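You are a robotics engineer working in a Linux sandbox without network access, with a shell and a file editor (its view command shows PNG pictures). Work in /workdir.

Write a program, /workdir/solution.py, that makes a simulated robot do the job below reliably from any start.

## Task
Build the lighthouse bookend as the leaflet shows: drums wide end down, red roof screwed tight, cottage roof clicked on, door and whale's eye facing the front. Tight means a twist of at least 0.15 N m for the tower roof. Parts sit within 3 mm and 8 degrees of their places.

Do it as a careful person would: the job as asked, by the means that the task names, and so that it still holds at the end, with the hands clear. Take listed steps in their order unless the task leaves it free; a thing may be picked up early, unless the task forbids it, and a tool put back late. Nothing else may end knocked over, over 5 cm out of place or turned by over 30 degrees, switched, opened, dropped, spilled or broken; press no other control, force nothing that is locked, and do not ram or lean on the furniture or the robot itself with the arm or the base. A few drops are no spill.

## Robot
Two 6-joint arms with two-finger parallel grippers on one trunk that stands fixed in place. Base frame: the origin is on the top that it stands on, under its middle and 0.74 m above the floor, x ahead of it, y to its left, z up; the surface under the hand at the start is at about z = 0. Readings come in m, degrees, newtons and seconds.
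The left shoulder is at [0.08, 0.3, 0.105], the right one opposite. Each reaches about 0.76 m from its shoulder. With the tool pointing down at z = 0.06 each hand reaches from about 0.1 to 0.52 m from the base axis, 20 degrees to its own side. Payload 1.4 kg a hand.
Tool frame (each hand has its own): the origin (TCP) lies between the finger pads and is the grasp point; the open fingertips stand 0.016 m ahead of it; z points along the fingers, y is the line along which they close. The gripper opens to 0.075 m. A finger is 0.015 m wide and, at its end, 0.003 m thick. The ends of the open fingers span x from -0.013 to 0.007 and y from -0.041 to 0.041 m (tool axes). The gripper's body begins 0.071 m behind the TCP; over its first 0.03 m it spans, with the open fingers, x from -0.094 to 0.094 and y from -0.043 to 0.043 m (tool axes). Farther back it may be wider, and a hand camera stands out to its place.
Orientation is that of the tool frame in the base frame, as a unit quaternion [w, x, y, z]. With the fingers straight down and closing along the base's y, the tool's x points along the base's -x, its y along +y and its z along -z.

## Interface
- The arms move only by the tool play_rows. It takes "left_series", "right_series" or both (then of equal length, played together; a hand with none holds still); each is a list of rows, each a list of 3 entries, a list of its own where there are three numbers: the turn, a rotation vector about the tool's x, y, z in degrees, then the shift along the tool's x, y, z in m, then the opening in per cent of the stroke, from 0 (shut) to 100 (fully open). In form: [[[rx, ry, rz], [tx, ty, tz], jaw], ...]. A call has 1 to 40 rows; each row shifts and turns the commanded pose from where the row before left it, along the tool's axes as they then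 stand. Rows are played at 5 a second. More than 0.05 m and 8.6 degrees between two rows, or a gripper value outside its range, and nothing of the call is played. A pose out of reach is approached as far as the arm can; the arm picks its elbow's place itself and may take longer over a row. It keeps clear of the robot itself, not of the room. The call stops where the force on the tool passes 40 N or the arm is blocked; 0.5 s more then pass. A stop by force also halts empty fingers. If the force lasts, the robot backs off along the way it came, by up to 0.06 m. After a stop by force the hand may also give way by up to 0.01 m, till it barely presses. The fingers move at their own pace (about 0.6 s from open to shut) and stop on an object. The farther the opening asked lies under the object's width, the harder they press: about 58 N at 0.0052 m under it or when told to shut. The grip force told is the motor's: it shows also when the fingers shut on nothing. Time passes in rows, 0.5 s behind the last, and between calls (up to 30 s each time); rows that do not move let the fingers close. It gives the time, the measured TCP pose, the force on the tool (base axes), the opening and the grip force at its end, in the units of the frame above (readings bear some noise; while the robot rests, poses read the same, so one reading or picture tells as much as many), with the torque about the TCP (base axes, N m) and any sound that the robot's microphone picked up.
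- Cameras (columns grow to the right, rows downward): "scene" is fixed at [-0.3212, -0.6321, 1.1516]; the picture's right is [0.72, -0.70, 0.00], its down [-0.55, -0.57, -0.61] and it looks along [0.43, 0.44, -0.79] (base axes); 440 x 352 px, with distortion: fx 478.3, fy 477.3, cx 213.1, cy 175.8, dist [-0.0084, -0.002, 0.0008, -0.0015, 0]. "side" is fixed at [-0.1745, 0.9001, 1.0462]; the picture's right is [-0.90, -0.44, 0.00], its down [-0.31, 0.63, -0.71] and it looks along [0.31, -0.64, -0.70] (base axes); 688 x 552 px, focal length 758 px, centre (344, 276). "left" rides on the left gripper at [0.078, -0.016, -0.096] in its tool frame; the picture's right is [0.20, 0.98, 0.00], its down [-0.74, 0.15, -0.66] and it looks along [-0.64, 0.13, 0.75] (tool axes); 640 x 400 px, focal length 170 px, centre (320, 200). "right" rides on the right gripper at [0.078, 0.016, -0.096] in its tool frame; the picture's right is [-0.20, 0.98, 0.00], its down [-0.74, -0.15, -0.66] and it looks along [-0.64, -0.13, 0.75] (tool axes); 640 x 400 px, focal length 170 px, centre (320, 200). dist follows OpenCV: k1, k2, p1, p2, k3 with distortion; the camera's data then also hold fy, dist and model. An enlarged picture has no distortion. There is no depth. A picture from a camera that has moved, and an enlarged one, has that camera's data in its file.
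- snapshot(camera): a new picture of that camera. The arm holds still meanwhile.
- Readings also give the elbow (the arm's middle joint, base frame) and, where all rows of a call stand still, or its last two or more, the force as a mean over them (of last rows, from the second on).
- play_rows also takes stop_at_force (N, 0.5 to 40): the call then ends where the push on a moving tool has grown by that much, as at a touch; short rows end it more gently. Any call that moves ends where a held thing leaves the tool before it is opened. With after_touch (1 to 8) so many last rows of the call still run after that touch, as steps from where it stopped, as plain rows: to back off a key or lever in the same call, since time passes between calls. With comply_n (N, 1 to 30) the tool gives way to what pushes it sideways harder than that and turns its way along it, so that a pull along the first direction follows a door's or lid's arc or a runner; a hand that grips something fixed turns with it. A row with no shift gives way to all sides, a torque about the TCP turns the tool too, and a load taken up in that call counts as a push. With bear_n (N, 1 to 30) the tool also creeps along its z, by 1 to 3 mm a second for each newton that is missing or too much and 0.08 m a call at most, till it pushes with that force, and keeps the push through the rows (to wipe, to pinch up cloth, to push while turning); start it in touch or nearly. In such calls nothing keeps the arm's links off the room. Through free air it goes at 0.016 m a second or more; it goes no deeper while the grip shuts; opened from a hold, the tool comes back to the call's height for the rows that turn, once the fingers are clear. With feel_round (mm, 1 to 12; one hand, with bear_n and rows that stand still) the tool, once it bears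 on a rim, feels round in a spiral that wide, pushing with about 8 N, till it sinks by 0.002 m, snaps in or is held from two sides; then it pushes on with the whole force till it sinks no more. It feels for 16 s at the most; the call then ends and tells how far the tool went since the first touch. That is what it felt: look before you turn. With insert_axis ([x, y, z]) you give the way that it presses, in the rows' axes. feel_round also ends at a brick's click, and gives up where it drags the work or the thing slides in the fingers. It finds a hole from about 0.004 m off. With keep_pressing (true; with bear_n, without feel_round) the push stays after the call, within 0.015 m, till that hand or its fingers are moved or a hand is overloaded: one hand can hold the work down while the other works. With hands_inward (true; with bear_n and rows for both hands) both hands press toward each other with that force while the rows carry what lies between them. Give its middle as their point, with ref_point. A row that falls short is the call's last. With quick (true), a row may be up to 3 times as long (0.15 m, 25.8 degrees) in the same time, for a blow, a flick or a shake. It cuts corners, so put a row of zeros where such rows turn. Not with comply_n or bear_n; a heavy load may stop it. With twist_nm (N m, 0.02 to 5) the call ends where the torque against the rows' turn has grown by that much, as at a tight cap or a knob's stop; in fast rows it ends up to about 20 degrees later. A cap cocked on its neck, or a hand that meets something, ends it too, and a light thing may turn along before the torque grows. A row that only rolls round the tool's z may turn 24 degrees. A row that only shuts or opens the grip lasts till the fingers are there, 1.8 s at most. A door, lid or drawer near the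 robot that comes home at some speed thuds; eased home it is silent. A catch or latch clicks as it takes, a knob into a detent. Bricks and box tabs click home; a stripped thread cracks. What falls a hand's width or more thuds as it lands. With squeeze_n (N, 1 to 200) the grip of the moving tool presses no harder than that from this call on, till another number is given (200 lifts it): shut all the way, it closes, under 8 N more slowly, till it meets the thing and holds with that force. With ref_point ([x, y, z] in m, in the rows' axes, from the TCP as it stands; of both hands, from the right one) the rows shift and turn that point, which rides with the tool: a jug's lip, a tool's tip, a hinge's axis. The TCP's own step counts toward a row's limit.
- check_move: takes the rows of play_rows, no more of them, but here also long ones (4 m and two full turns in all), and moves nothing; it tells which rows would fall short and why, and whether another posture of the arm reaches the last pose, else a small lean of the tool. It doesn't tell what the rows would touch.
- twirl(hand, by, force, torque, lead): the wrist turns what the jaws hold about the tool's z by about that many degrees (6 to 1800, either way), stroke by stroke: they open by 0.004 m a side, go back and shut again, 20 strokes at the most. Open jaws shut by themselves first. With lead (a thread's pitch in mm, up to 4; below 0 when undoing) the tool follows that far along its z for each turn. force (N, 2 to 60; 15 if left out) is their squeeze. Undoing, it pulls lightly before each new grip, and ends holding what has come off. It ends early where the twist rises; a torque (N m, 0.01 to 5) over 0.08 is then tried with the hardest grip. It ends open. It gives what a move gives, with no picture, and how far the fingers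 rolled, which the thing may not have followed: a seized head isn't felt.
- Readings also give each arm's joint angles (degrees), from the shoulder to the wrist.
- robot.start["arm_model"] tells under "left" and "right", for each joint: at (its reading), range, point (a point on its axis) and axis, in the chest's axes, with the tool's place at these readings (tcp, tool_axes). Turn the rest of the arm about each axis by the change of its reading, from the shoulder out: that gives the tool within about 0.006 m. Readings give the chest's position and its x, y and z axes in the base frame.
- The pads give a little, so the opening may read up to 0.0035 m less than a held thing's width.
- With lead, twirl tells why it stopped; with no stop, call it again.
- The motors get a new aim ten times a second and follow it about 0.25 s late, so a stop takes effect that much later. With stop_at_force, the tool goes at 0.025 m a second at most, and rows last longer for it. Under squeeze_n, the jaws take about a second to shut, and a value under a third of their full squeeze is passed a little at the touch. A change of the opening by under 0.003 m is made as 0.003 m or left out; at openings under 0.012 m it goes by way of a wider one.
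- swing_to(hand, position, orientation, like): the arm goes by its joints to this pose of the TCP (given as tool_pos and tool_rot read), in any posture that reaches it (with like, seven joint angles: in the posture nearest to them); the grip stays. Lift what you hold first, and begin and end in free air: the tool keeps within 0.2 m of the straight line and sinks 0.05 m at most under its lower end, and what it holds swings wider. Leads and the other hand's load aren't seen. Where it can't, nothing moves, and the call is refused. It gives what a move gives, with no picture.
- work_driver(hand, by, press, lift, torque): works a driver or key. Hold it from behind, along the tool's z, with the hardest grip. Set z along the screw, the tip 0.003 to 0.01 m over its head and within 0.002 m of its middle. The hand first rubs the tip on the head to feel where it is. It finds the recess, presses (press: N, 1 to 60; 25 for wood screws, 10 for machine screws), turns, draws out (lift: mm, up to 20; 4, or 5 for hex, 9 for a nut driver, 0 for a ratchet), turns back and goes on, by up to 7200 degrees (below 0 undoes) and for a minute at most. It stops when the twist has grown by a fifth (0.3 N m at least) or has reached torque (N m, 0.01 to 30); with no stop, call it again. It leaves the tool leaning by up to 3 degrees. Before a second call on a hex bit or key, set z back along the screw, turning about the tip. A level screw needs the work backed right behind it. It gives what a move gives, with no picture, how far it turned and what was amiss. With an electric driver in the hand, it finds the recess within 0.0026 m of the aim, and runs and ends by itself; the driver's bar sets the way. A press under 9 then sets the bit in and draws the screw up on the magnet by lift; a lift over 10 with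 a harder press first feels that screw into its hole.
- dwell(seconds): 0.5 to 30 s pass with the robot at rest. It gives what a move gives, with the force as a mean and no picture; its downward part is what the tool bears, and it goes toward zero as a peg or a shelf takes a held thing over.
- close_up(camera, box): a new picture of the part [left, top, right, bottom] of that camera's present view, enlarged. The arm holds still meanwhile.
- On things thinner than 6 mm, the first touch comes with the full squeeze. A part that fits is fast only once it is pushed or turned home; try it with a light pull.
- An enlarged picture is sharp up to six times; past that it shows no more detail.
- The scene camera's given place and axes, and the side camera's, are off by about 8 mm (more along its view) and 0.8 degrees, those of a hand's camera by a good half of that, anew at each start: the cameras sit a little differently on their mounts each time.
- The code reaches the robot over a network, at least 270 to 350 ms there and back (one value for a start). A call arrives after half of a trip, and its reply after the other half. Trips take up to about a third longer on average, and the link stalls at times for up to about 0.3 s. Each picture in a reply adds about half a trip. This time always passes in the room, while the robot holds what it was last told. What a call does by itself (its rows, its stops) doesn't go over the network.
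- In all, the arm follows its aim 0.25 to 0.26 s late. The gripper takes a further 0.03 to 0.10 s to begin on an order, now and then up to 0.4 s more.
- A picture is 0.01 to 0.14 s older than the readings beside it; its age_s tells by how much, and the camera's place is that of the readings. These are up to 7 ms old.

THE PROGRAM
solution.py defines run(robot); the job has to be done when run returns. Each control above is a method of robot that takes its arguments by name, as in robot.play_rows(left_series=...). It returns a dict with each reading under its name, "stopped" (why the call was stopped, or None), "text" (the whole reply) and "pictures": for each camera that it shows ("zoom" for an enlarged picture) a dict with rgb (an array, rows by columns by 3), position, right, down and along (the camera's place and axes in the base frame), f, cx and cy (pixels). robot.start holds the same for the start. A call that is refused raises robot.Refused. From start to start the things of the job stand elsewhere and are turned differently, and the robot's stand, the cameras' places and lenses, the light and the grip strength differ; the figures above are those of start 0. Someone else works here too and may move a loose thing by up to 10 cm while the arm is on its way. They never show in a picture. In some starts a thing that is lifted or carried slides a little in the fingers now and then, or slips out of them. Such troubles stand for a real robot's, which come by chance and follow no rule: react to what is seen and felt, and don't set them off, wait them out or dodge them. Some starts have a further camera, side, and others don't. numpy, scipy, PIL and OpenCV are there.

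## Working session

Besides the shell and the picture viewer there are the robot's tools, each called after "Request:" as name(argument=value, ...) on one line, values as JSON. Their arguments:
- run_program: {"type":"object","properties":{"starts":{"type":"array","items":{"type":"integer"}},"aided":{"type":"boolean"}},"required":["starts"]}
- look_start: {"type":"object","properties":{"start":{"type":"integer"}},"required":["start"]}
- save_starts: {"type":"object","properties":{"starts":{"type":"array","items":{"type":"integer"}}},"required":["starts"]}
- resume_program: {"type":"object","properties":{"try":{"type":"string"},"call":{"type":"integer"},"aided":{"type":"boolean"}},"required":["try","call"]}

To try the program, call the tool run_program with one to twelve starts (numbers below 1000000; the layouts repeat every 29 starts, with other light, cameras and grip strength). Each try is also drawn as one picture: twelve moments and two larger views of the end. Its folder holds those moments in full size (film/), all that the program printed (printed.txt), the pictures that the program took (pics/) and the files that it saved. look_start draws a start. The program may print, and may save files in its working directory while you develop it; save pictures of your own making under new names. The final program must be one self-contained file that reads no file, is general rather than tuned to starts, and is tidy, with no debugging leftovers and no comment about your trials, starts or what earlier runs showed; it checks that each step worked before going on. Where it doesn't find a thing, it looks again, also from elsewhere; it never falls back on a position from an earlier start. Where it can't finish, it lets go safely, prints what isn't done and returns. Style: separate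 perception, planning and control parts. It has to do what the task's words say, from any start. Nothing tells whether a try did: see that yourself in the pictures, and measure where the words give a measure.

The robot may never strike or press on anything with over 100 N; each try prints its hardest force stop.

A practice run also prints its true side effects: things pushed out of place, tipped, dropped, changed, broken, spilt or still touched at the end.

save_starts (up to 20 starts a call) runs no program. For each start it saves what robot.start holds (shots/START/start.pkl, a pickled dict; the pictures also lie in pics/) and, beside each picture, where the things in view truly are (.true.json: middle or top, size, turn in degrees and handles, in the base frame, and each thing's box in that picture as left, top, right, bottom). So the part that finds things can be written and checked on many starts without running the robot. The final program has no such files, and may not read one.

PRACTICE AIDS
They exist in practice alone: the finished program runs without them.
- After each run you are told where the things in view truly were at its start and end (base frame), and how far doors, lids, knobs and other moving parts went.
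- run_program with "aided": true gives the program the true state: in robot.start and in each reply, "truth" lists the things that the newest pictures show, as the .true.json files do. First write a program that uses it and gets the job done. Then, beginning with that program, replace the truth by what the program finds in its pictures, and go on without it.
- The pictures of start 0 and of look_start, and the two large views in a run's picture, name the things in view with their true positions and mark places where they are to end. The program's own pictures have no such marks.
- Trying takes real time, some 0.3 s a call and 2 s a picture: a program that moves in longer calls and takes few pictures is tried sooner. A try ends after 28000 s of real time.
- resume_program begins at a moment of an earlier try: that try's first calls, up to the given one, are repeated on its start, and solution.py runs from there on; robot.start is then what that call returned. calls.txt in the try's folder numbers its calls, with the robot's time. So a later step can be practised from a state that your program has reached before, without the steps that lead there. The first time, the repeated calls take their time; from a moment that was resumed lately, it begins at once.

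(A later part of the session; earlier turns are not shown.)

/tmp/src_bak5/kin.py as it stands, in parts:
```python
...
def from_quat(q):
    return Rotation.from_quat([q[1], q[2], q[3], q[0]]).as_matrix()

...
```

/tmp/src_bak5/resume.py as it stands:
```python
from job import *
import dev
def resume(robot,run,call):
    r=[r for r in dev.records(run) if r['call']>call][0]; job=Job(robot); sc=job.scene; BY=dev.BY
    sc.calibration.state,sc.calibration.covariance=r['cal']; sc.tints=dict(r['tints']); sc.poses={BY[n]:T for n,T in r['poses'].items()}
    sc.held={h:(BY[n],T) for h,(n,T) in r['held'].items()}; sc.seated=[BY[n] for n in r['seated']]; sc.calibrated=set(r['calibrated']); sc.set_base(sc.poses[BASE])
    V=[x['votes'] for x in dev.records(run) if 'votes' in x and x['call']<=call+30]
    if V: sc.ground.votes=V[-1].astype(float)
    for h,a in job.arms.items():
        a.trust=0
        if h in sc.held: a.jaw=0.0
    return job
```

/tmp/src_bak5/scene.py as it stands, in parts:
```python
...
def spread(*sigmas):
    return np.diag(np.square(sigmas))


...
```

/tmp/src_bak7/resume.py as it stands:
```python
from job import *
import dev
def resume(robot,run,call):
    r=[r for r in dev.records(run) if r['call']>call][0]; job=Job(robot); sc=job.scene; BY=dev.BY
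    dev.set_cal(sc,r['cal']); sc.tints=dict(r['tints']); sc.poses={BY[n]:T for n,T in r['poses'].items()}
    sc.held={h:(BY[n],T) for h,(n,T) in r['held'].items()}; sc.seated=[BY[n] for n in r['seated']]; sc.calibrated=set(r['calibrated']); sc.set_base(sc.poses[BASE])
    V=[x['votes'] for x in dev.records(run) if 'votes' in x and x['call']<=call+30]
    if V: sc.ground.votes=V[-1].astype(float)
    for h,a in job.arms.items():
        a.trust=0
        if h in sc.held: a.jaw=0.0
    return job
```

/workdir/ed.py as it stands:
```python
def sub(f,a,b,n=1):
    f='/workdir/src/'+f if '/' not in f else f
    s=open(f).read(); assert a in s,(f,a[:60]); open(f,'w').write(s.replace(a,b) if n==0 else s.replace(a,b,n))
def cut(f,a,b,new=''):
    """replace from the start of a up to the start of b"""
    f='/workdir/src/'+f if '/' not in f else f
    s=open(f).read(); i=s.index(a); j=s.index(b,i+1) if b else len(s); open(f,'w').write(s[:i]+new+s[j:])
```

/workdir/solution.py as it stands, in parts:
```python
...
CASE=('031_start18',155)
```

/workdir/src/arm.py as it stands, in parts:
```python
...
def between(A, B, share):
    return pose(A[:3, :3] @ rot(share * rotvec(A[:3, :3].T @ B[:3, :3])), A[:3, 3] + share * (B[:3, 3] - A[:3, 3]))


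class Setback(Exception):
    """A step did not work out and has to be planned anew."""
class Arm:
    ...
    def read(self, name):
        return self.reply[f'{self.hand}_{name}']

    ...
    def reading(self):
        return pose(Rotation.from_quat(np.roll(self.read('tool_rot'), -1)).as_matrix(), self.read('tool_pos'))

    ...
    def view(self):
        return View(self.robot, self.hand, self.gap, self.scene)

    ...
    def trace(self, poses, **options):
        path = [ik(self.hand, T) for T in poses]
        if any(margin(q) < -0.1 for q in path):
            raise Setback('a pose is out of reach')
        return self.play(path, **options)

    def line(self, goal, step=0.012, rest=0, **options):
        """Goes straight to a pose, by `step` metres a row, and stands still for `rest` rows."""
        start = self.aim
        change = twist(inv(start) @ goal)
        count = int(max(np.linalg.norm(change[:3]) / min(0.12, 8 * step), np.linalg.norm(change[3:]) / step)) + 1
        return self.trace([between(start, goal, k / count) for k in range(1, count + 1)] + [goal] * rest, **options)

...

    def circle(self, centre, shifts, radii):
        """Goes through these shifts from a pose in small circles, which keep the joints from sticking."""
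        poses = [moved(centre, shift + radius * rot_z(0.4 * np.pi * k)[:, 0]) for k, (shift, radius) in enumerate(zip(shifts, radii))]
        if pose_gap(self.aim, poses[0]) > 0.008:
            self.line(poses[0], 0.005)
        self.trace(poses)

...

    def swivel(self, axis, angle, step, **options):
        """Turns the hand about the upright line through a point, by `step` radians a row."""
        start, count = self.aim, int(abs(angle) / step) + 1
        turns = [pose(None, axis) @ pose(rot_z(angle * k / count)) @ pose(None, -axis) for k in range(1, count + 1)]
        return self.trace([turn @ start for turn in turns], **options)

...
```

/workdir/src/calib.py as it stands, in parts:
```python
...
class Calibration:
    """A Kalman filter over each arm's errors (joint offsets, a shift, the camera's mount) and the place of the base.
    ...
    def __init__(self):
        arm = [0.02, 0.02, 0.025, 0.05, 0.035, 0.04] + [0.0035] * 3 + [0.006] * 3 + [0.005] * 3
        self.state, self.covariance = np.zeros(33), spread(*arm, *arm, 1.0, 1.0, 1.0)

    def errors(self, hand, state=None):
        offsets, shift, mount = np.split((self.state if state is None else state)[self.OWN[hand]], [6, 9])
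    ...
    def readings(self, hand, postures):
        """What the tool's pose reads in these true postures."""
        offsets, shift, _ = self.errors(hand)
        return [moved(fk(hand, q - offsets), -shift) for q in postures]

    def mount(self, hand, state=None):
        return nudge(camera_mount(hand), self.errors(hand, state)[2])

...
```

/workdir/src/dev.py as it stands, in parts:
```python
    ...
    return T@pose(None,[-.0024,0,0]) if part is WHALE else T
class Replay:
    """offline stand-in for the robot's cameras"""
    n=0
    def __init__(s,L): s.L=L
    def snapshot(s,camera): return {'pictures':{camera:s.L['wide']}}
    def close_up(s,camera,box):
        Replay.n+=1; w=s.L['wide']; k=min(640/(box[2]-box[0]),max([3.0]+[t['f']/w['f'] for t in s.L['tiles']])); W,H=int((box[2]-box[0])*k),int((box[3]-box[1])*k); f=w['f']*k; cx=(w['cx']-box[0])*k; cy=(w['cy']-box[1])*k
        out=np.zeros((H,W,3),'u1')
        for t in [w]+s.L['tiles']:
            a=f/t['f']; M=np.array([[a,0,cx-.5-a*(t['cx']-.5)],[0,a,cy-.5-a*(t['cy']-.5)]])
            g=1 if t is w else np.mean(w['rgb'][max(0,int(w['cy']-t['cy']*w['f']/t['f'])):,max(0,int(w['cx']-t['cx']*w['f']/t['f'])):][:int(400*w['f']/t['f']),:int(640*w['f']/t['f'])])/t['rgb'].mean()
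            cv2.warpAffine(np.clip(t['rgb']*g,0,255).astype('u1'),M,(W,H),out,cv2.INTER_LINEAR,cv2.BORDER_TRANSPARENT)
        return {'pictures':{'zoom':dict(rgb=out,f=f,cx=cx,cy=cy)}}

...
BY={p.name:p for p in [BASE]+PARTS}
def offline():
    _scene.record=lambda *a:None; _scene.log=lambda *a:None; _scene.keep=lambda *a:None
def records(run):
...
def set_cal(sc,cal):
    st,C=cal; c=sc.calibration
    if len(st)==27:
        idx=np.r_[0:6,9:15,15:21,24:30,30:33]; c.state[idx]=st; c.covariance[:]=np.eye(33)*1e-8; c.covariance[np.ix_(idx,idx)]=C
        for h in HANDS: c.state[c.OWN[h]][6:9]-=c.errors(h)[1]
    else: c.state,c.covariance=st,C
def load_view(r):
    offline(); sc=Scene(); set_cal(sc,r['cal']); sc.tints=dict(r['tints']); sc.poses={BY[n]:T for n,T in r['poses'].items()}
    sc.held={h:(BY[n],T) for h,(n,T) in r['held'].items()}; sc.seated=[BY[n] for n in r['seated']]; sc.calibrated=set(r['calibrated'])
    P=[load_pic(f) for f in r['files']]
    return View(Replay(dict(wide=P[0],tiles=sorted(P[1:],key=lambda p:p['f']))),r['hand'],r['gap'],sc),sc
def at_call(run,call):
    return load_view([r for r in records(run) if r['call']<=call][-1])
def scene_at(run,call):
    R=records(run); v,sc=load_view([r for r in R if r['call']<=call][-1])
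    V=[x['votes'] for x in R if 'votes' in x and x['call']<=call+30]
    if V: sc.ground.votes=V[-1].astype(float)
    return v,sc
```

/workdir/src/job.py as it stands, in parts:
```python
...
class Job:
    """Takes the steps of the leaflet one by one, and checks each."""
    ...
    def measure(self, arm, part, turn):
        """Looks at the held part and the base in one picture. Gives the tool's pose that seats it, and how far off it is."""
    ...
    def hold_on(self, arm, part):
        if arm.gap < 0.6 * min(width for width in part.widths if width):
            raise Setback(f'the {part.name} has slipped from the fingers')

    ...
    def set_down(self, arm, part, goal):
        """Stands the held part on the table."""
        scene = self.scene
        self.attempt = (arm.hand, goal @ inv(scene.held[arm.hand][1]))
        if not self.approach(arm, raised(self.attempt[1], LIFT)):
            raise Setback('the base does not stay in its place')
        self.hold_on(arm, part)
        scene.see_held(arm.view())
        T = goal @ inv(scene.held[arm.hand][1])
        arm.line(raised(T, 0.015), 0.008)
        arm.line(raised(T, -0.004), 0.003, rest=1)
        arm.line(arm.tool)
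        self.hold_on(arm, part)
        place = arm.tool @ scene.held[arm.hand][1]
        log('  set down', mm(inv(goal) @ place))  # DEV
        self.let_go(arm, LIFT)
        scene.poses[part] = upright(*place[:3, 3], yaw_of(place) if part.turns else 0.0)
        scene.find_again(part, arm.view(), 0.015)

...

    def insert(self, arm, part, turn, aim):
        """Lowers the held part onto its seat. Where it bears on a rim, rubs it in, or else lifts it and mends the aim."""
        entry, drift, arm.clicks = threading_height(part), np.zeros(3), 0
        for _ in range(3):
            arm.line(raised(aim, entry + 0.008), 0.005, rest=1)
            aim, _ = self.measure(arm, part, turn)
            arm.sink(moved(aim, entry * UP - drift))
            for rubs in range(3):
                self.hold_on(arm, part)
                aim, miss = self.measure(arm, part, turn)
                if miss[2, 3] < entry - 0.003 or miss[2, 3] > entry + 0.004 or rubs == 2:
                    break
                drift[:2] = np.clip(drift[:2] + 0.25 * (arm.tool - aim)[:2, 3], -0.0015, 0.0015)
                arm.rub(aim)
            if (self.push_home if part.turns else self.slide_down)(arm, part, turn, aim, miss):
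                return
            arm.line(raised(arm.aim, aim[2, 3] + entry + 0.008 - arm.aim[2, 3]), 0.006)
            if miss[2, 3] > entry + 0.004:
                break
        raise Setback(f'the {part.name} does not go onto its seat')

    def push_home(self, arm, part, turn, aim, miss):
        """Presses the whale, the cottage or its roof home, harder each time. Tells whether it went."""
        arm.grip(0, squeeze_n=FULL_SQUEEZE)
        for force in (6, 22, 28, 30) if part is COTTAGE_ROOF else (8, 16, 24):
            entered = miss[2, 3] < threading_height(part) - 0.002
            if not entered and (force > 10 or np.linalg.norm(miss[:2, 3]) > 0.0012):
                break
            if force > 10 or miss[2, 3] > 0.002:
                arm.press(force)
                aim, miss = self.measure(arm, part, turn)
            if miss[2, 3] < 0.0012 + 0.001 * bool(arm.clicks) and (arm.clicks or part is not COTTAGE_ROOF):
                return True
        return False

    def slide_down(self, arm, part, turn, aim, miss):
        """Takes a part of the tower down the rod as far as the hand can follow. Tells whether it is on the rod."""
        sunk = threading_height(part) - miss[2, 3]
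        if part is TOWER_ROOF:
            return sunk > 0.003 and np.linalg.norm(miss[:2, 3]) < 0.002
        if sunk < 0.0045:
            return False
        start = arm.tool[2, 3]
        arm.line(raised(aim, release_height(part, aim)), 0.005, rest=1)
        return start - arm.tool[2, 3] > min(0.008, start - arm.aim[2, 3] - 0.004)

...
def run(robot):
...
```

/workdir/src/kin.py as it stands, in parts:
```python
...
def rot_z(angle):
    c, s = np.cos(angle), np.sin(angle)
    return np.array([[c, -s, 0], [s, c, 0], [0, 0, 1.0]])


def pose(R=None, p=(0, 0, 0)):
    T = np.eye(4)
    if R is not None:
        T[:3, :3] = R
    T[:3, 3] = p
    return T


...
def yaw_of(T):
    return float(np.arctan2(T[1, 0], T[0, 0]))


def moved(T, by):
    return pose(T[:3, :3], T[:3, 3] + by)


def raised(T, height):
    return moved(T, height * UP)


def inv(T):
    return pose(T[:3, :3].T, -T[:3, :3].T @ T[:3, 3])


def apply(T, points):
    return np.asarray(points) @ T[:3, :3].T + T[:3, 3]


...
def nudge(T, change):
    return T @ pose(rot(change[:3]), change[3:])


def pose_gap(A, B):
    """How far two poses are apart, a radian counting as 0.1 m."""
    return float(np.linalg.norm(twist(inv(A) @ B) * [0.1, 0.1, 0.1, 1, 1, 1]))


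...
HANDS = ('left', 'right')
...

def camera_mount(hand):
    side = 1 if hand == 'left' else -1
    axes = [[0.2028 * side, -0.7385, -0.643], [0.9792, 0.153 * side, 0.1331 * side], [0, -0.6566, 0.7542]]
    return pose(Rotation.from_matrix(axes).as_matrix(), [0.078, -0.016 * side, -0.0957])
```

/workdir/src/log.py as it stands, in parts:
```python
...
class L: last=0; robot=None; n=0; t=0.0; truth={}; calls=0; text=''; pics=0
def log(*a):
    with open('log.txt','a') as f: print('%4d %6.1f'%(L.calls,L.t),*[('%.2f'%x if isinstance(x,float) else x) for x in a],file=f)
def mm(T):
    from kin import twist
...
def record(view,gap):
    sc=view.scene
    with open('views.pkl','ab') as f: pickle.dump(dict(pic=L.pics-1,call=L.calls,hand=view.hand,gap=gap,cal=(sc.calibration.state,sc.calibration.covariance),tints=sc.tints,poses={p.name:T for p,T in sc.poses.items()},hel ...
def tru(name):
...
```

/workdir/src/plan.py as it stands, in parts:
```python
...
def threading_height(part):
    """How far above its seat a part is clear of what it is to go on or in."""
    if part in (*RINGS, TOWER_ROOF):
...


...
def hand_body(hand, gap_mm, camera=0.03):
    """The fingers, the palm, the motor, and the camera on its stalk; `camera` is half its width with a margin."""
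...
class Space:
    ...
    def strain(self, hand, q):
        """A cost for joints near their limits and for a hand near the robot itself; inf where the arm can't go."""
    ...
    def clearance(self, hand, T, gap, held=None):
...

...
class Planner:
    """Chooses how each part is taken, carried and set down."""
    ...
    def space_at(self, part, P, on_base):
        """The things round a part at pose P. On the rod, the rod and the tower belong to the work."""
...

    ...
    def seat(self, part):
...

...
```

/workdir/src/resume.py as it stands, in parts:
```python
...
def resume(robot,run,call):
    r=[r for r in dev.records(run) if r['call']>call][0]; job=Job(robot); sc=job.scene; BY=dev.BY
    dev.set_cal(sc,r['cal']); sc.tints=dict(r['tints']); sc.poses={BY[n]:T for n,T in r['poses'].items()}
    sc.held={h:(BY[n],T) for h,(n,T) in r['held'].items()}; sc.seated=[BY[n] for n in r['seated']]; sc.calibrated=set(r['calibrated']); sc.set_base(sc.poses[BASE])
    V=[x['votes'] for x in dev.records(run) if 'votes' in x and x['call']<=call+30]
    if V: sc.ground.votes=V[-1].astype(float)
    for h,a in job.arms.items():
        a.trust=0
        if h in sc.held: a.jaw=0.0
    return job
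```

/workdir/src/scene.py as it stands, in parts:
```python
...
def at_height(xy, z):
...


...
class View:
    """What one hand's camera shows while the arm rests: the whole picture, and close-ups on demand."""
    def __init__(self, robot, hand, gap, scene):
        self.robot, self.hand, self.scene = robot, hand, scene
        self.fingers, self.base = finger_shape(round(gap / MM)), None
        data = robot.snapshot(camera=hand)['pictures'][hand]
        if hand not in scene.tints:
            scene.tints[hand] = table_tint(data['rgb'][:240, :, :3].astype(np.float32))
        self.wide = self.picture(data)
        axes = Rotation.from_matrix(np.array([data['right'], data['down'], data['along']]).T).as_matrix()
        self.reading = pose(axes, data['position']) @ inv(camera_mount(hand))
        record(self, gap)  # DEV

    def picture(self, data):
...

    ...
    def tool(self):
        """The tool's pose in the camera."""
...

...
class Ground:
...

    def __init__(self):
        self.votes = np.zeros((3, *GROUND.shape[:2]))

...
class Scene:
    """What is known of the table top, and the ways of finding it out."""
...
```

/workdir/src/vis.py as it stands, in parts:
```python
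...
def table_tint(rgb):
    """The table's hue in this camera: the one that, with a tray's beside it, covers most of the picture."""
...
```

```bash
cd /workdir && python - <<'EOF'
from ed import *
cut('kin.py','\n\ndef camera_mount(hand):',None,'''

def reading_of(reply, hand):
    """The tool's pose as a reply of the robot tells it."""
    return pose(Rotation.from_quat(np.roll(reply[f'{hand}_tool_rot'], -1)).as_matrix(), reply[f'{hand}_tool_pos'])
''')
sub('calib.py',"spread(*arm, *arm, 1.0, 1.0, 1.0)\n","spread(*arm, *arm, 1.0, 1.0, 1.0)\n        self.mounts = {}\n")
sub('calib.py','nudge(camera_mount(hand),','nudge(self.mounts[hand],')
cut('scene.py',"        data = robot.snapshot(camera=hand)","        record(self, gap)",'''        reply = robot.snapshot(camera=hand)
        data, self.reading = reply['pictures'][hand], reading_of(reply, hand)
        if hand not in scene.tints:
            scene.tints[hand] = table_tint(data['rgb'][:240, :, :3].astype(np.float32))
            axes = Rotation.from_matrix(np.array([data['right'], data['down'], data['along']]).T).as_matrix()
            scene.calibration.mounts[hand] = inv(self.reading) @ pose(axes, data['position'])
        self.wide = self.picture(data)
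        check_mount(self, data)  # DEV
''')
sub('arm.py',"        return pose(Rotation.from_quat(np.roll(self.read('tool_rot'), -1)).as_matrix(), self.read('tool_pos'))","        return reading_of(self.reply, self.hand)")
sub('log.py',"hand=view.hand,gap=gap,","hand=view.hand,gap=gap,reading=view.reading,mounts=sc.calibration.mounts,")
open('src/log.py','a').write('''
def check_mount(view,data):
    from kin import pose,inv,Rotation
    if getattr(L,'mounts',0): log('  mount',view.hand,mm(inv(view.scene.calibration.mounts[view.hand])@inv(view.reading)@pose(Rotation.from_matrix(np.array([data['right'],data['down'],data['along']]).T).as_matrix(),data['position'])))
''')
sub('dev.py',"class Replay:",'''def camera_mount(hand):
    side = 1 if hand == 'left' else -1
    axes = [[0.2028 * side, -0.7385, -0.643], [0.9792, 0.153 * side, 0.1331 * side], [0, -0.6566, 0.7542]]
    return pose(Rotation.from_matrix(axes).as_matrix(), [0.078, -0.016 * side, -0.0957])
MOUNTS={h:camera_mount(h) for h in HANDS}
class Replay:''')
sub('dev.py',"    def snapshot(s,camera): return {'pictures':{camera:s.L['wide']}}","""    def snapshot(s,camera):
        w=s.L['wide']; T=s.L.get('reading')
        if T is None: T=pose(Rotation.from_matrix(np.array([w['right'],w['down'],w['along']]).T).as_matrix(),w['position'])@inv(MOUNTS[camera])
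        return {'pictures':{camera:w},camera+'_tool_pos':T[:3,3],camera+'_tool_rot':np.roll(Rotation.from_matrix(T[:3,:3]).as_quat(),1)}""")
sub('dev.py',"offline(); sc=Scene(); set_cal(sc,r['cal']);","offline(); sc=Scene(); sc.calibration.mounts={**MOUNTS,**r.get('mounts',{})}; set_cal(sc,r['cal']);")
sub('dev.py',"dict(wide=P[0],","dict(reading=r.get('reading'),wide=P[0],")
sub('dev.py',"_scene.keep=lambda *a:None","_scene.keep=lambda *a:None; _scene.check_mount=lambda *a:None")
sub('resume.py',"    dev.set_cal(sc,r['cal']);","    sc.calibration.mounts={**dev.MOUNTS,**r.get('mounts',{})}; dev.set_cal(sc,r['cal']);")
EOF
tail -8 src/kin.py
(cat /tmp/h_ins.py; echo "CASE=('031_start18',155); L.mounts=1") > solution.py
```

```text
def margin(q):
    """How far a posture is from the nearest joint limit."""
    return float(np.minimum(q - LOWEST, HIGHEST - q).min())


def reading_of(reply, hand):
    """The tool's pose as a reply of the robot tells it."""
    return pose(Rotation.from_quat(np.roll(reply[f'{hand}_tool_rot'], -1)).as_matrix(), reply[f'{hand}_tool_pos'])
```

Request:
resume_program(try="031_start18", call=155, aided=true)

```text
start 18: the program crashed; ended at 204 s after 1 calls; force stops 0; side effects: bookend whale is still touched; picture: runs/034_start18/film.png
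truly, at the start (base frame, m): bookend base middle [0.359, 0.275, 0.083], turned -169.0 degrees; rock disc middle [0.393, 0.715, 0.007], turned -43.0 degrees; large red drum middle [0.291, 0.625, 0.018], turned 81.0 degrees; large white drum middle [0.276, 0.522, 0.018], turned -87.0 degrees; small red drum middle [0.281, 0.437, 0.016], turned -87.0 degrees; small white drum middle [0.182, 0.603, 0.016], turned -87.0 degrees; gallery disc middle [0.481, 0.54, 0.006], turned 8.0 degrees; lantern drum middle [0.368, 0.484, 0.016], turned -87.0 degrees; toy cottage middle [0.229, 0.068, 0.023], turned -80.0 degrees; toy whale middle [0.176, -0.057, 0.027], turned -108.0 degrees; tower roof middle [0.364, 0.57, 0.022], turned -87.0 degrees; cottage roof middle [0.328, 0.016, 0.017], turned 165.0 degrees; tower tray middle [0.276, 0.522, 0.006], turned -87.0 degrees; island tray middle [0.27, -0.026, 0.01], turned -108.0 degrees
truly, at the end (base frame, m): bookend base middle [0.359, 0.275, 0.083], turned -169.0 degrees; rock disc middle [0.393, 0.715, 0.007], turned -43.0 degrees; large red drum middle [0.291, 0.625, 0.018], turned 81.0 degrees; large white drum middle [0.276, 0.522, 0.018], turned -87.0 degrees; small red drum middle [0.281, 0.437, 0.016], turned -87.0 degrees; small white drum middle [0.182, 0.603, 0.016], turned -87.0 degrees; gallery disc middle [0.481, 0.54, 0.006], turned 8.0 degrees; lantern drum middle [0.368, 0.484, 0.016], turned -87.0 degrees; toy cottage middle [0.228, 0.068, 0.023], turned -80.0 degrees; toy whale middle [0.311, 0.305, 0.066], turned -169.0 degrees; tower roof middle [0.364, 0.57, 0.022], turned -87.0 degrees; cottage roof middle [0.327, 0.016, 0.017], turned 165.0 degrees; tower tray middle [0.276, 0.522, 0.006], turned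 -87.0 degrees; lighthouse bookend leaflet middle [0.632, 0.218, 0.133], turned -90.0 degrees; island tray middle [0.27, -0.026, 0.01], turned -108.0 degrees
Traceback (most recent call last):
  File "solution.py", line 16, in run
    aim,miss,off=look()
                 ~~~~^^
  File "solution.py", line 13, in look
    aim,miss=job.measure(arm,part,turn); g=sc.held[hand][1]
             ~~~~~~~~~~~^^^^^^^^^^^^^^^
  File "/workdir/src/job.py", line 125, in measure
    scene, view = self.scene, arm.view()
                              ~~~~~~~~^^
  File "/workdir/src/arm.py", line 52, in view
    return View(self.robot, self.hand, self.gap, self.scene)
  File "/workdir/src/scene.py", line 57, in __init__
    data, self.reading = reply['pictures'][hand], reading_of(reply, hand)
                                                  ~~~~~~~~~~^^^^^^^^^^^^^
  File "/workdir/src/kin.py", line 140, in reading_of
    return pose(Rotation.from_quat(np.roll(reply[f'{hand}_tool_rot'], -1)).as_matrix(), reply[f'{hand}_tool_pos'])
                                           ~~~~~^^^^^^^^^^^^^^^^^^^^
KeyError: 'left_tool_rot'
```

```bash
cd /workdir && W=220 ./lg 034_start18 | grep -E "TRIAL|lean"; W=170 ./lg 034_start18 | grep -E "aim|mount" | head -16
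```

```text
 0 0.0 lean 20.39 [ 0.98 -12.79 35.41 47.18 2.86 -8.7 ]
```

```bash
cd /workdir && python - <<'EOF'
from ed import *
open('src/kin.py','a').write('''

def camera_of(picture):
    """The pose of a picture's camera as the robot tells it."""
    return pose(Rotation.from_matrix(np.array([picture['right'], picture['down'], picture['along']]).T).as_matrix(), picture['position'])
''')
sub('calib.py',"    def __init__(self):\n","    def __init__(self, start):\n")
sub('calib.py',"self.mounts = {}\n","self.mounts = {hand: inv(reading_of(start, hand)) @ camera_of(start['pictures'][hand]) for hand in HANDS}\n")
cut('scene.py',"        reply = robot.snapshot(camera=hand)","        record(self, gap)",'''        data = robot.snapshot(camera=hand)['pictures'][hand]
        if hand not in scene.tints:
            scene.tints[hand] = table_tint(data['rgb'][:240, :, :3].astype(np.float32))
        self.wide = self.picture(data)
        self.reading = camera_of(data) @ inv(scene.calibration.mounts[hand])
''')
sub('scene.py',"    def __init__(self):\n        self.calibration = Calibration()","    def __init__(self, start):\n        self.calibration = Calibration(start)")
sub('job.py',"Scene()","Scene(robot.start)")
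sub('arm.py',"        return View(self.robot, self.hand, self.gap, self.scene)","        view = View(self.robot, self.hand, self.gap, self.scene)\n        check_mount(view, self)  # DEV\n        return view")
cut('log.py','def check_mount',None,'''def check_mount(view,arm):
    from kin import inv
    if getattr(L,'mounts',0): log('  mount',view.hand,mm(inv(arm.reading)@view.reading))
''')
cut('dev.py',"    def snapshot(s,camera):","    def close_up","    def snapshot(s,camera): return {'pictures':{camera:s.L['wide']}}\n")
sub('dev.py',"class Replay:","def start_of(s): return pickle.load(open(f'/workdir/shots/{int(s)%29}/start.pkl','rb'))\nSTART0=start_of(0)\nclass Replay:")
sub('dev.py',"Scene()","Scene(START0)",0)
sub('resume.py',"job=Job(robot);","robot.start={**robot.start,'pictures':dev.START0['pictures']}; job=Job(robot);")
sub('resume.py',"sc.calibration.mounts={**dev.MOUNTS,**r.get('mounts',{})};","sc.calibration.mounts=r.get('mounts') or Calibration(dev.start_of(run.split('start')[1])).mounts;")
EOF
grep -n "Scene()\|Calibration()" *.py src/*.py
```

```text
label.py:6:    TR=truth_of(s); log=survey(s); cal=Calibration(); B=true_pose(TR,BASE); cal.put_base(B,0.0005); info=[]
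t_b.py:5:TR=truth_of(s); log=survey(s); sc=Scene(); done=set(); ims=[]
t_b2.py:5:TR=truth_of(s); log=survey(s); sc=Scene(); done=set(); ims=[]
t_b3.py:15:    log=survey(s); sc=Scene(); done=set(); V={'left':[],'right':[]}
t_cal.py:5:    D,cal=pickle.load(open(f,'rb')); c=Calibration(); out=[]; rej=0
t_held.py:27:    sc=Scene(); evaluate(lambda p,v,T: sc.fit_near(p,v,T)[0],sys.argv[1:] or None)
t_survey.py:5:    TR=truth_of(s); log=survey(s); sc=Scene(); t0=time.time(); Replay.n=0; info=[]; done=set(); views=[]
```

Request:
resume_program(try="031_start18", call=155, aided=true)

```text
start 18: the program ran to its end; ended at 351 s after 144 calls; force stops 0; side effects: bookend whale is still touched; picture: runs/035_start18/film.png
truly, at the start (base frame, m): bookend base middle [0.359, 0.275, 0.083], turned -169.0 degrees; rock disc middle [0.393, 0.715, 0.007], turned -43.0 degrees; large red drum middle [0.291, 0.625, 0.018], turned 81.0 degrees; large white drum middle [0.276, 0.522, 0.018], turned -87.0 degrees; small red drum middle [0.281, 0.437, 0.016], turned -87.0 degrees; small white drum middle [0.182, 0.603, 0.016], turned -87.0 degrees; gallery disc middle [0.481, 0.54, 0.006], turned 8.0 degrees; lantern drum middle [0.368, 0.484, 0.016], turned -87.0 degrees; toy cottage middle [0.229, 0.068, 0.023], turned -80.0 degrees; toy whale middle [0.176, -0.057, 0.027], turned -108.0 degrees; tower roof middle [0.364, 0.57, 0.022], turned -87.0 degrees; cottage roof middle [0.328, 0.016, 0.017], turned 165.0 degrees; tower tray middle [0.276, 0.522, 0.006], turned -87.0 degrees; island tray middle [0.27, -0.026, 0.01], turned -108.0 degrees
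truly, at the end (base frame, m): bookend base middle [0.359, 0.275, 0.083], turned -169.0 degrees; rock disc middle [0.393, 0.715, 0.007], turned -43.0 degrees; large red drum middle [0.291, 0.625, 0.018], turned 81.0 degrees; large white drum middle [0.276, 0.522, 0.018], turned -87.0 degrees; small red drum middle [0.281, 0.437, 0.016], turned -87.0 degrees; small white drum middle [0.182, 0.603, 0.016], turned -87.0 degrees; gallery disc middle [0.481, 0.54, 0.006], turned 8.0 degrees; lantern drum middle [0.368, 0.484, 0.016], turned -87.0 degrees; toy cottage middle [0.228, 0.068, 0.023], turned -80.0 degrees; toy whale middle [0.309, 0.305, 0.053], turned -169.0 degrees; tower roof middle [0.364, 0.57, 0.022], turned -87.0 degrees; cottage roof middle [0.327, 0.016, 0.017], turned 165.0 degrees; tower tray middle [0.276, 0.522, 0.006], turned -87.0 degrees; lighthouse bookend leaflet middle [0.632, 0.218, 0.133], turned -90.0 degrees; island tray middle [0.27, -0.026, 0.01], turned -108.0 degrees
```

```bash
cd /workdir && W=220 ./lg 035_start18 | grep -E "TRIAL|lean"; W=170 ./lg 035_start18 | grep -E "aim|mount" | head -16
```

```text
 0 0.0 lean 20.39 [ 0.98 -12.79 35.41 47.18 2.86 -8.7 ]
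 23 224.5 TRIAL (-0.6 -0.7 11.6) (-0.3 -0.7 10.8) (1.2 -0.4 7.8) (0.7 -0.2 4.5) (-0.9 0.1 2.5) (-0.2 0.3 0.4) [-1.6 -0.8 5.8]
 47 249.4 TRIAL (-0.8 -0.6 13.5) (-0.1 1.4 8.9) (-0.5 0.5 7.2) (-0.2 1.3 4.4) (0.4 0.8 3.5) (1.2 0.3 0.9) [0.1 0.6 6.5]
 71 273.8 TRIAL (-1.7 -0.1 11.9) (-0.0 0.5 11.4) (0.1 0.6 7.0) (0.9 0.2 4.0) (-0.5 0.5 1.7) (-0.5 0.3 -4.0) [0.9 0.3 1.4]
 95 298.5 TRIAL (-1.5 -0.7 11.3) (-0.9 -0.8 10.7) (0.9 -0.0 7.9) (0.5 0.5 3.8) (0.7 0.3 2.8) (-0.3 0.5 -0.2) [-0.4 -2.3 5.1]
 119 322.9 TRIAL (-2.3 -0.0 12.4) (-0.1 -0.4 9.8) (-0.1 0.3 7.6) (0.4 -0.1 4.4) (-0.3 -0.8 1.5) (-0.0 -0.4 0.4) [-0.1 -0.5 5. ]
 143 347.5 TRIAL (-2.3 -1.5 11.4) (-0.9 0.1 11.0) (0.6 0.2 7.8) (-0.0 0.2 4.6) (0.8 0.1 2.1) (0.1 -0.0 0.2) [-0.4 -1.6 6.6]
 1 0.0 mount left [-0.0 0.1 0.0 deg | 0.1 -0.3 0.0 mm]
 2 0.0 aim 0.94 [0.6 0.4 -0.1 deg | -0.4 0.1 36.3 mm] entry 12 T [0.311, 0.305, 0.066] -169.0
 4 206.6 mount left [0.0 0.1 0.1 deg | -0.3 -0.1 -0.1 mm]
 5 206.6 aim 0.90 [-0.2 -0.1 0.1 deg | -4.5 1.6 38.3 mm] entry 12 T [0.315, 0.304, 0.069] -169.0
 7 209.8 mount left [0.1 0.1 0.1 deg | -0.2 -0.1 0.0 mm]
 8 209.8 aim 0.92 [-0.4 -0.4 0.1 deg | 0.6 0.6 23.6 mm] entry 12 T [0.31, 0.304, 0.054] -169.0
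 10 212.4 mount left [0.1 0.0 0.1 deg | -0.1 -0.1 -0.1 mm]
 11 212.4 aim 0.92 [-0.4 -0.4 0.1 deg | 0.4 0.7 23.0 mm] entry 12 T [0.311, 0.304, 0.053] -169.0
 13 215.3 mount left [-0.0 0.0 0.1 deg | 0.2 -0.1 -0.2 mm]
 14 215.3 aim 0.92 [-0.4 0.1 0.2 deg | -0.8 0.7 19.9 mm] entry 12 T [0.312, 0.304, 0.05] -169.0
 16 218.1 mount left [-0.1 0.0 0.1 deg | 0.3 0.2 -0.1 mm]
 17 218.1 aim 0.92 [-0.4 0.1 0.0 deg | -0.3 0.1 16.6 mm] entry 12 T [0.311, 0.305, 0.047] -169.0
 19 220.7 mount left [0.0 0.1 0.1 deg | -0.1 -0.0 0.2 mm]
 20 220.7 aim 0.91 [-0.5 -0.1 -0.0 deg | 0.8 -0.2 14.3 mm] entry 12 T [0.31, 0.305, 0.044] -169.0
 22 224.5 mount left [-0.0 0.1 0.1 deg | 0.0 0.1 0.3 mm]
 23 224.5 aim 0.92 [-0.4 0.1 0.0 deg | 0.1 -0.5 12.0 mm] entry 12 T [0.31, 0.305, 0.042] -169.0
```

```bash
cd /workdir
cat > /tmp/h_ins.py <<'EOF'
import sys; sys.path.insert(0,'/workdir/src')
from job import *
from resume import resume
import os,time
def run(robot):
    robot=Spy(robot); job=resume(robot,*CASE); sc=job.scene; hand=next(iter(sc.held)); arm=job.arms[hand]; part=sc.held[hand][0]
    entry=threading_height(part); turn=yaw_of(inv(job.planner.seat(part))@arm.tool@sc.held[hand][1])
    turn=round(turn/np.pi)*np.pi if part.turns else turn
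    rs=np.random.RandomState(1)
    log('lean',np.degrees(np.arccos(-arm.tool[2,2])),np.degrees(arm.joints))
    def look():
        aim,miss=job.measure(arm,part,turn)
        return aim,miss,job.planner.seat(part)[:3,:3]@miss[:3,3]-entry*UP
    def swirl(shift,radii,rows,down):
        k=np.arange(rows+1); start=arm.aim
        share=np.minimum((k+1)/down,1); r=np.interp(k,np.linspace(0,rows,len(radii)),radii)
        arm.trace([moved(start,shift*[1,1,share[i]]+r[i]*rot_z(0.4*np.pi*i)[:,0]) for i in k])
    for name,over,radii,rows in VARIANTS:
      for trial in range(N):
        aim,miss,off=look()
        arm.line(moved(raised(aim,entry+0.025),[*rs.randn(2)*0.003,0]),0.008,rest=1)
        aim,miss,off=look()
        arm.line(raised(aim,entry+0.012),0.005); tr=[]
        swirl(-0.004*UP,[0.003,0.002,0],11,4)
        for h in (0.004,0.002):
            aim,miss,off=look(); tr.append(off)
            swirl(h*UP-off*[0.8,0.8,1],[0.003,0.002,0],11,4)
        aim,miss,off=look(); tr.append(off)
        shift=-over*UP-off*[0.7,0.7,1]
        for k in range(4):
            swirl(shift,radii,rows,12)
            aim,miss,off=look(); tr.append(off)
            if off[2]<-0.001: break
            shift=-off*[0.7,0.7,0]-0.0007*UP
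        log('TRIAL',name,*['(%.1f %.1f %.1f)'%tuple(t*1e3) for t in tr],'F%.0f'%arm.read('ft_force')[2])
        arm.line(raised(arm.aim,0.02),0.004)
N=4
VARIANTS=[('A',0.004,[0.002,0.0035,0.0025,0.0015,0],24),('B',0.0055,[0.0015,0.002,0.0025,0.003,0.002,0],30)]
EOF
(cat /tmp/h_ins.py; echo "CASE=('031_start18',155)") > solution.py
```

```text
(no output)
```

Request:
resume_program(try="031_start18", call=155, aided=true)

```text
start 18: the program ran to its end; ended at 450 s after 152 calls; force stops 0; side effects: bookend whale is still touched; picture: runs/036_start18/film.png
truly, at the start (base frame, m): bookend base middle [0.359, 0.275, 0.083], turned -169.0 degrees; rock disc middle [0.393, 0.715, 0.007], turned -43.0 degrees; large red drum middle [0.291, 0.625, 0.018], turned 81.0 degrees; large white drum middle [0.276, 0.522, 0.018], turned -87.0 degrees; small red drum middle [0.281, 0.437, 0.016], turned -87.0 degrees; small white drum middle [0.182, 0.603, 0.016], turned -87.0 degrees; gallery disc middle [0.481, 0.54, 0.006], turned 8.0 degrees; lantern drum middle [0.368, 0.484, 0.016], turned -87.0 degrees; toy cottage middle [0.229, 0.068, 0.023], turned -80.0 degrees; toy whale middle [0.176, -0.057, 0.027], turned -108.0 degrees; tower roof middle [0.364, 0.57, 0.022], turned -87.0 degrees; cottage roof middle [0.328, 0.016, 0.017], turned 165.0 degrees; tower tray middle [0.276, 0.522, 0.006], turned -87.0 degrees; island tray middle [0.27, -0.026, 0.01], turned -108.0 degrees
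truly, at the end (base frame, m): bookend base middle [0.359, 0.275, 0.083], turned -169.0 degrees; rock disc middle [0.393, 0.715, 0.007], turned -43.0 degrees; large red drum middle [0.291, 0.625, 0.018], turned 81.0 degrees; large white drum middle [0.276, 0.522, 0.018], turned -87.0 degrees; small red drum middle [0.281, 0.437, 0.016], turned -87.0 degrees; small white drum middle [0.182, 0.603, 0.016], turned -87.0 degrees; gallery disc middle [0.481, 0.54, 0.006], turned 8.0 degrees; lantern drum middle [0.368, 0.484, 0.016], turned -87.0 degrees; toy cottage middle [0.228, 0.068, 0.023], turned -80.0 degrees; toy whale middle [0.311, 0.305, 0.055], turned -169.0 degrees; tower roof middle [0.364, 0.57, 0.022], turned -87.0 degrees; cottage roof middle [0.327, 0.016, 0.017], turned 165.0 degrees; tower tray middle [0.276, 0.522, 0.006], turned -87.0 degrees; lighthouse bookend leaflet middle [0.632, 0.218, 0.133], turned -90.0 degrees; island tray middle [0.27, -0.026, 0.01], turned -108.0 degrees
```

```bash
cd /workdir && d=$(ls runs | tail -1); echo $d; W=220 ./lg $d | grep -E "TRIAL|lean"
```

```text
036_start18
 0 0.0 lean 20.39 [ 0.98 -12.79 35.41 47.18 2.86 -8.7 ]
 18 229.8 TRIAL A (-1.3 0.5 4.4) (0.2 -0.0 4.9) (0.3 -0.1 2.4) (-0.5 -0.0 -4.5) F0
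 37 259.7 TRIAL A (-1.7 0.4 5.2) (-0.5 -0.1 3.0) (0.1 0.7 2.4) (-0.8 -0.1 -3.5) F0
 56 289.9 TRIAL A (-2.1 1.1 4.8) (-0.6 -0.0 4.3) (-0.3 -0.2 1.8) (-0.5 -0.1 -3.7) F-0
 75 319.9 TRIAL A (-3.3 0.7 4.8) (0.0 -0.3 4.9) (-1.1 -0.4 1.5) (-0.6 -0.0 -4.1) F0
 94 351.5 TRIAL B (-3.9 0.6 5.4) (-0.7 0.1 4.0) (0.4 -0.9 2.3) (-0.7 -0.0 -5.9) F0
 113 382.9 TRIAL B (-3.5 0.3 5.1) (-1.2 0.3 4.5) (0.5 0.4 2.0) (-0.6 -0.3 -5.4) F0
 132 414.6 TRIAL B (-4.6 -0.8 5.3) (-0.2 0.3 3.9) (-0.3 0.6 2.2) (-0.7 -0.0 -5.8) F-0
 151 446.2 TRIAL B (-4.4 -0.3 5.2) (-0.9 -0.6 4.2) (-0.9 0.7 2.2) (-0.7 -0.2 -5.7) F-0
```

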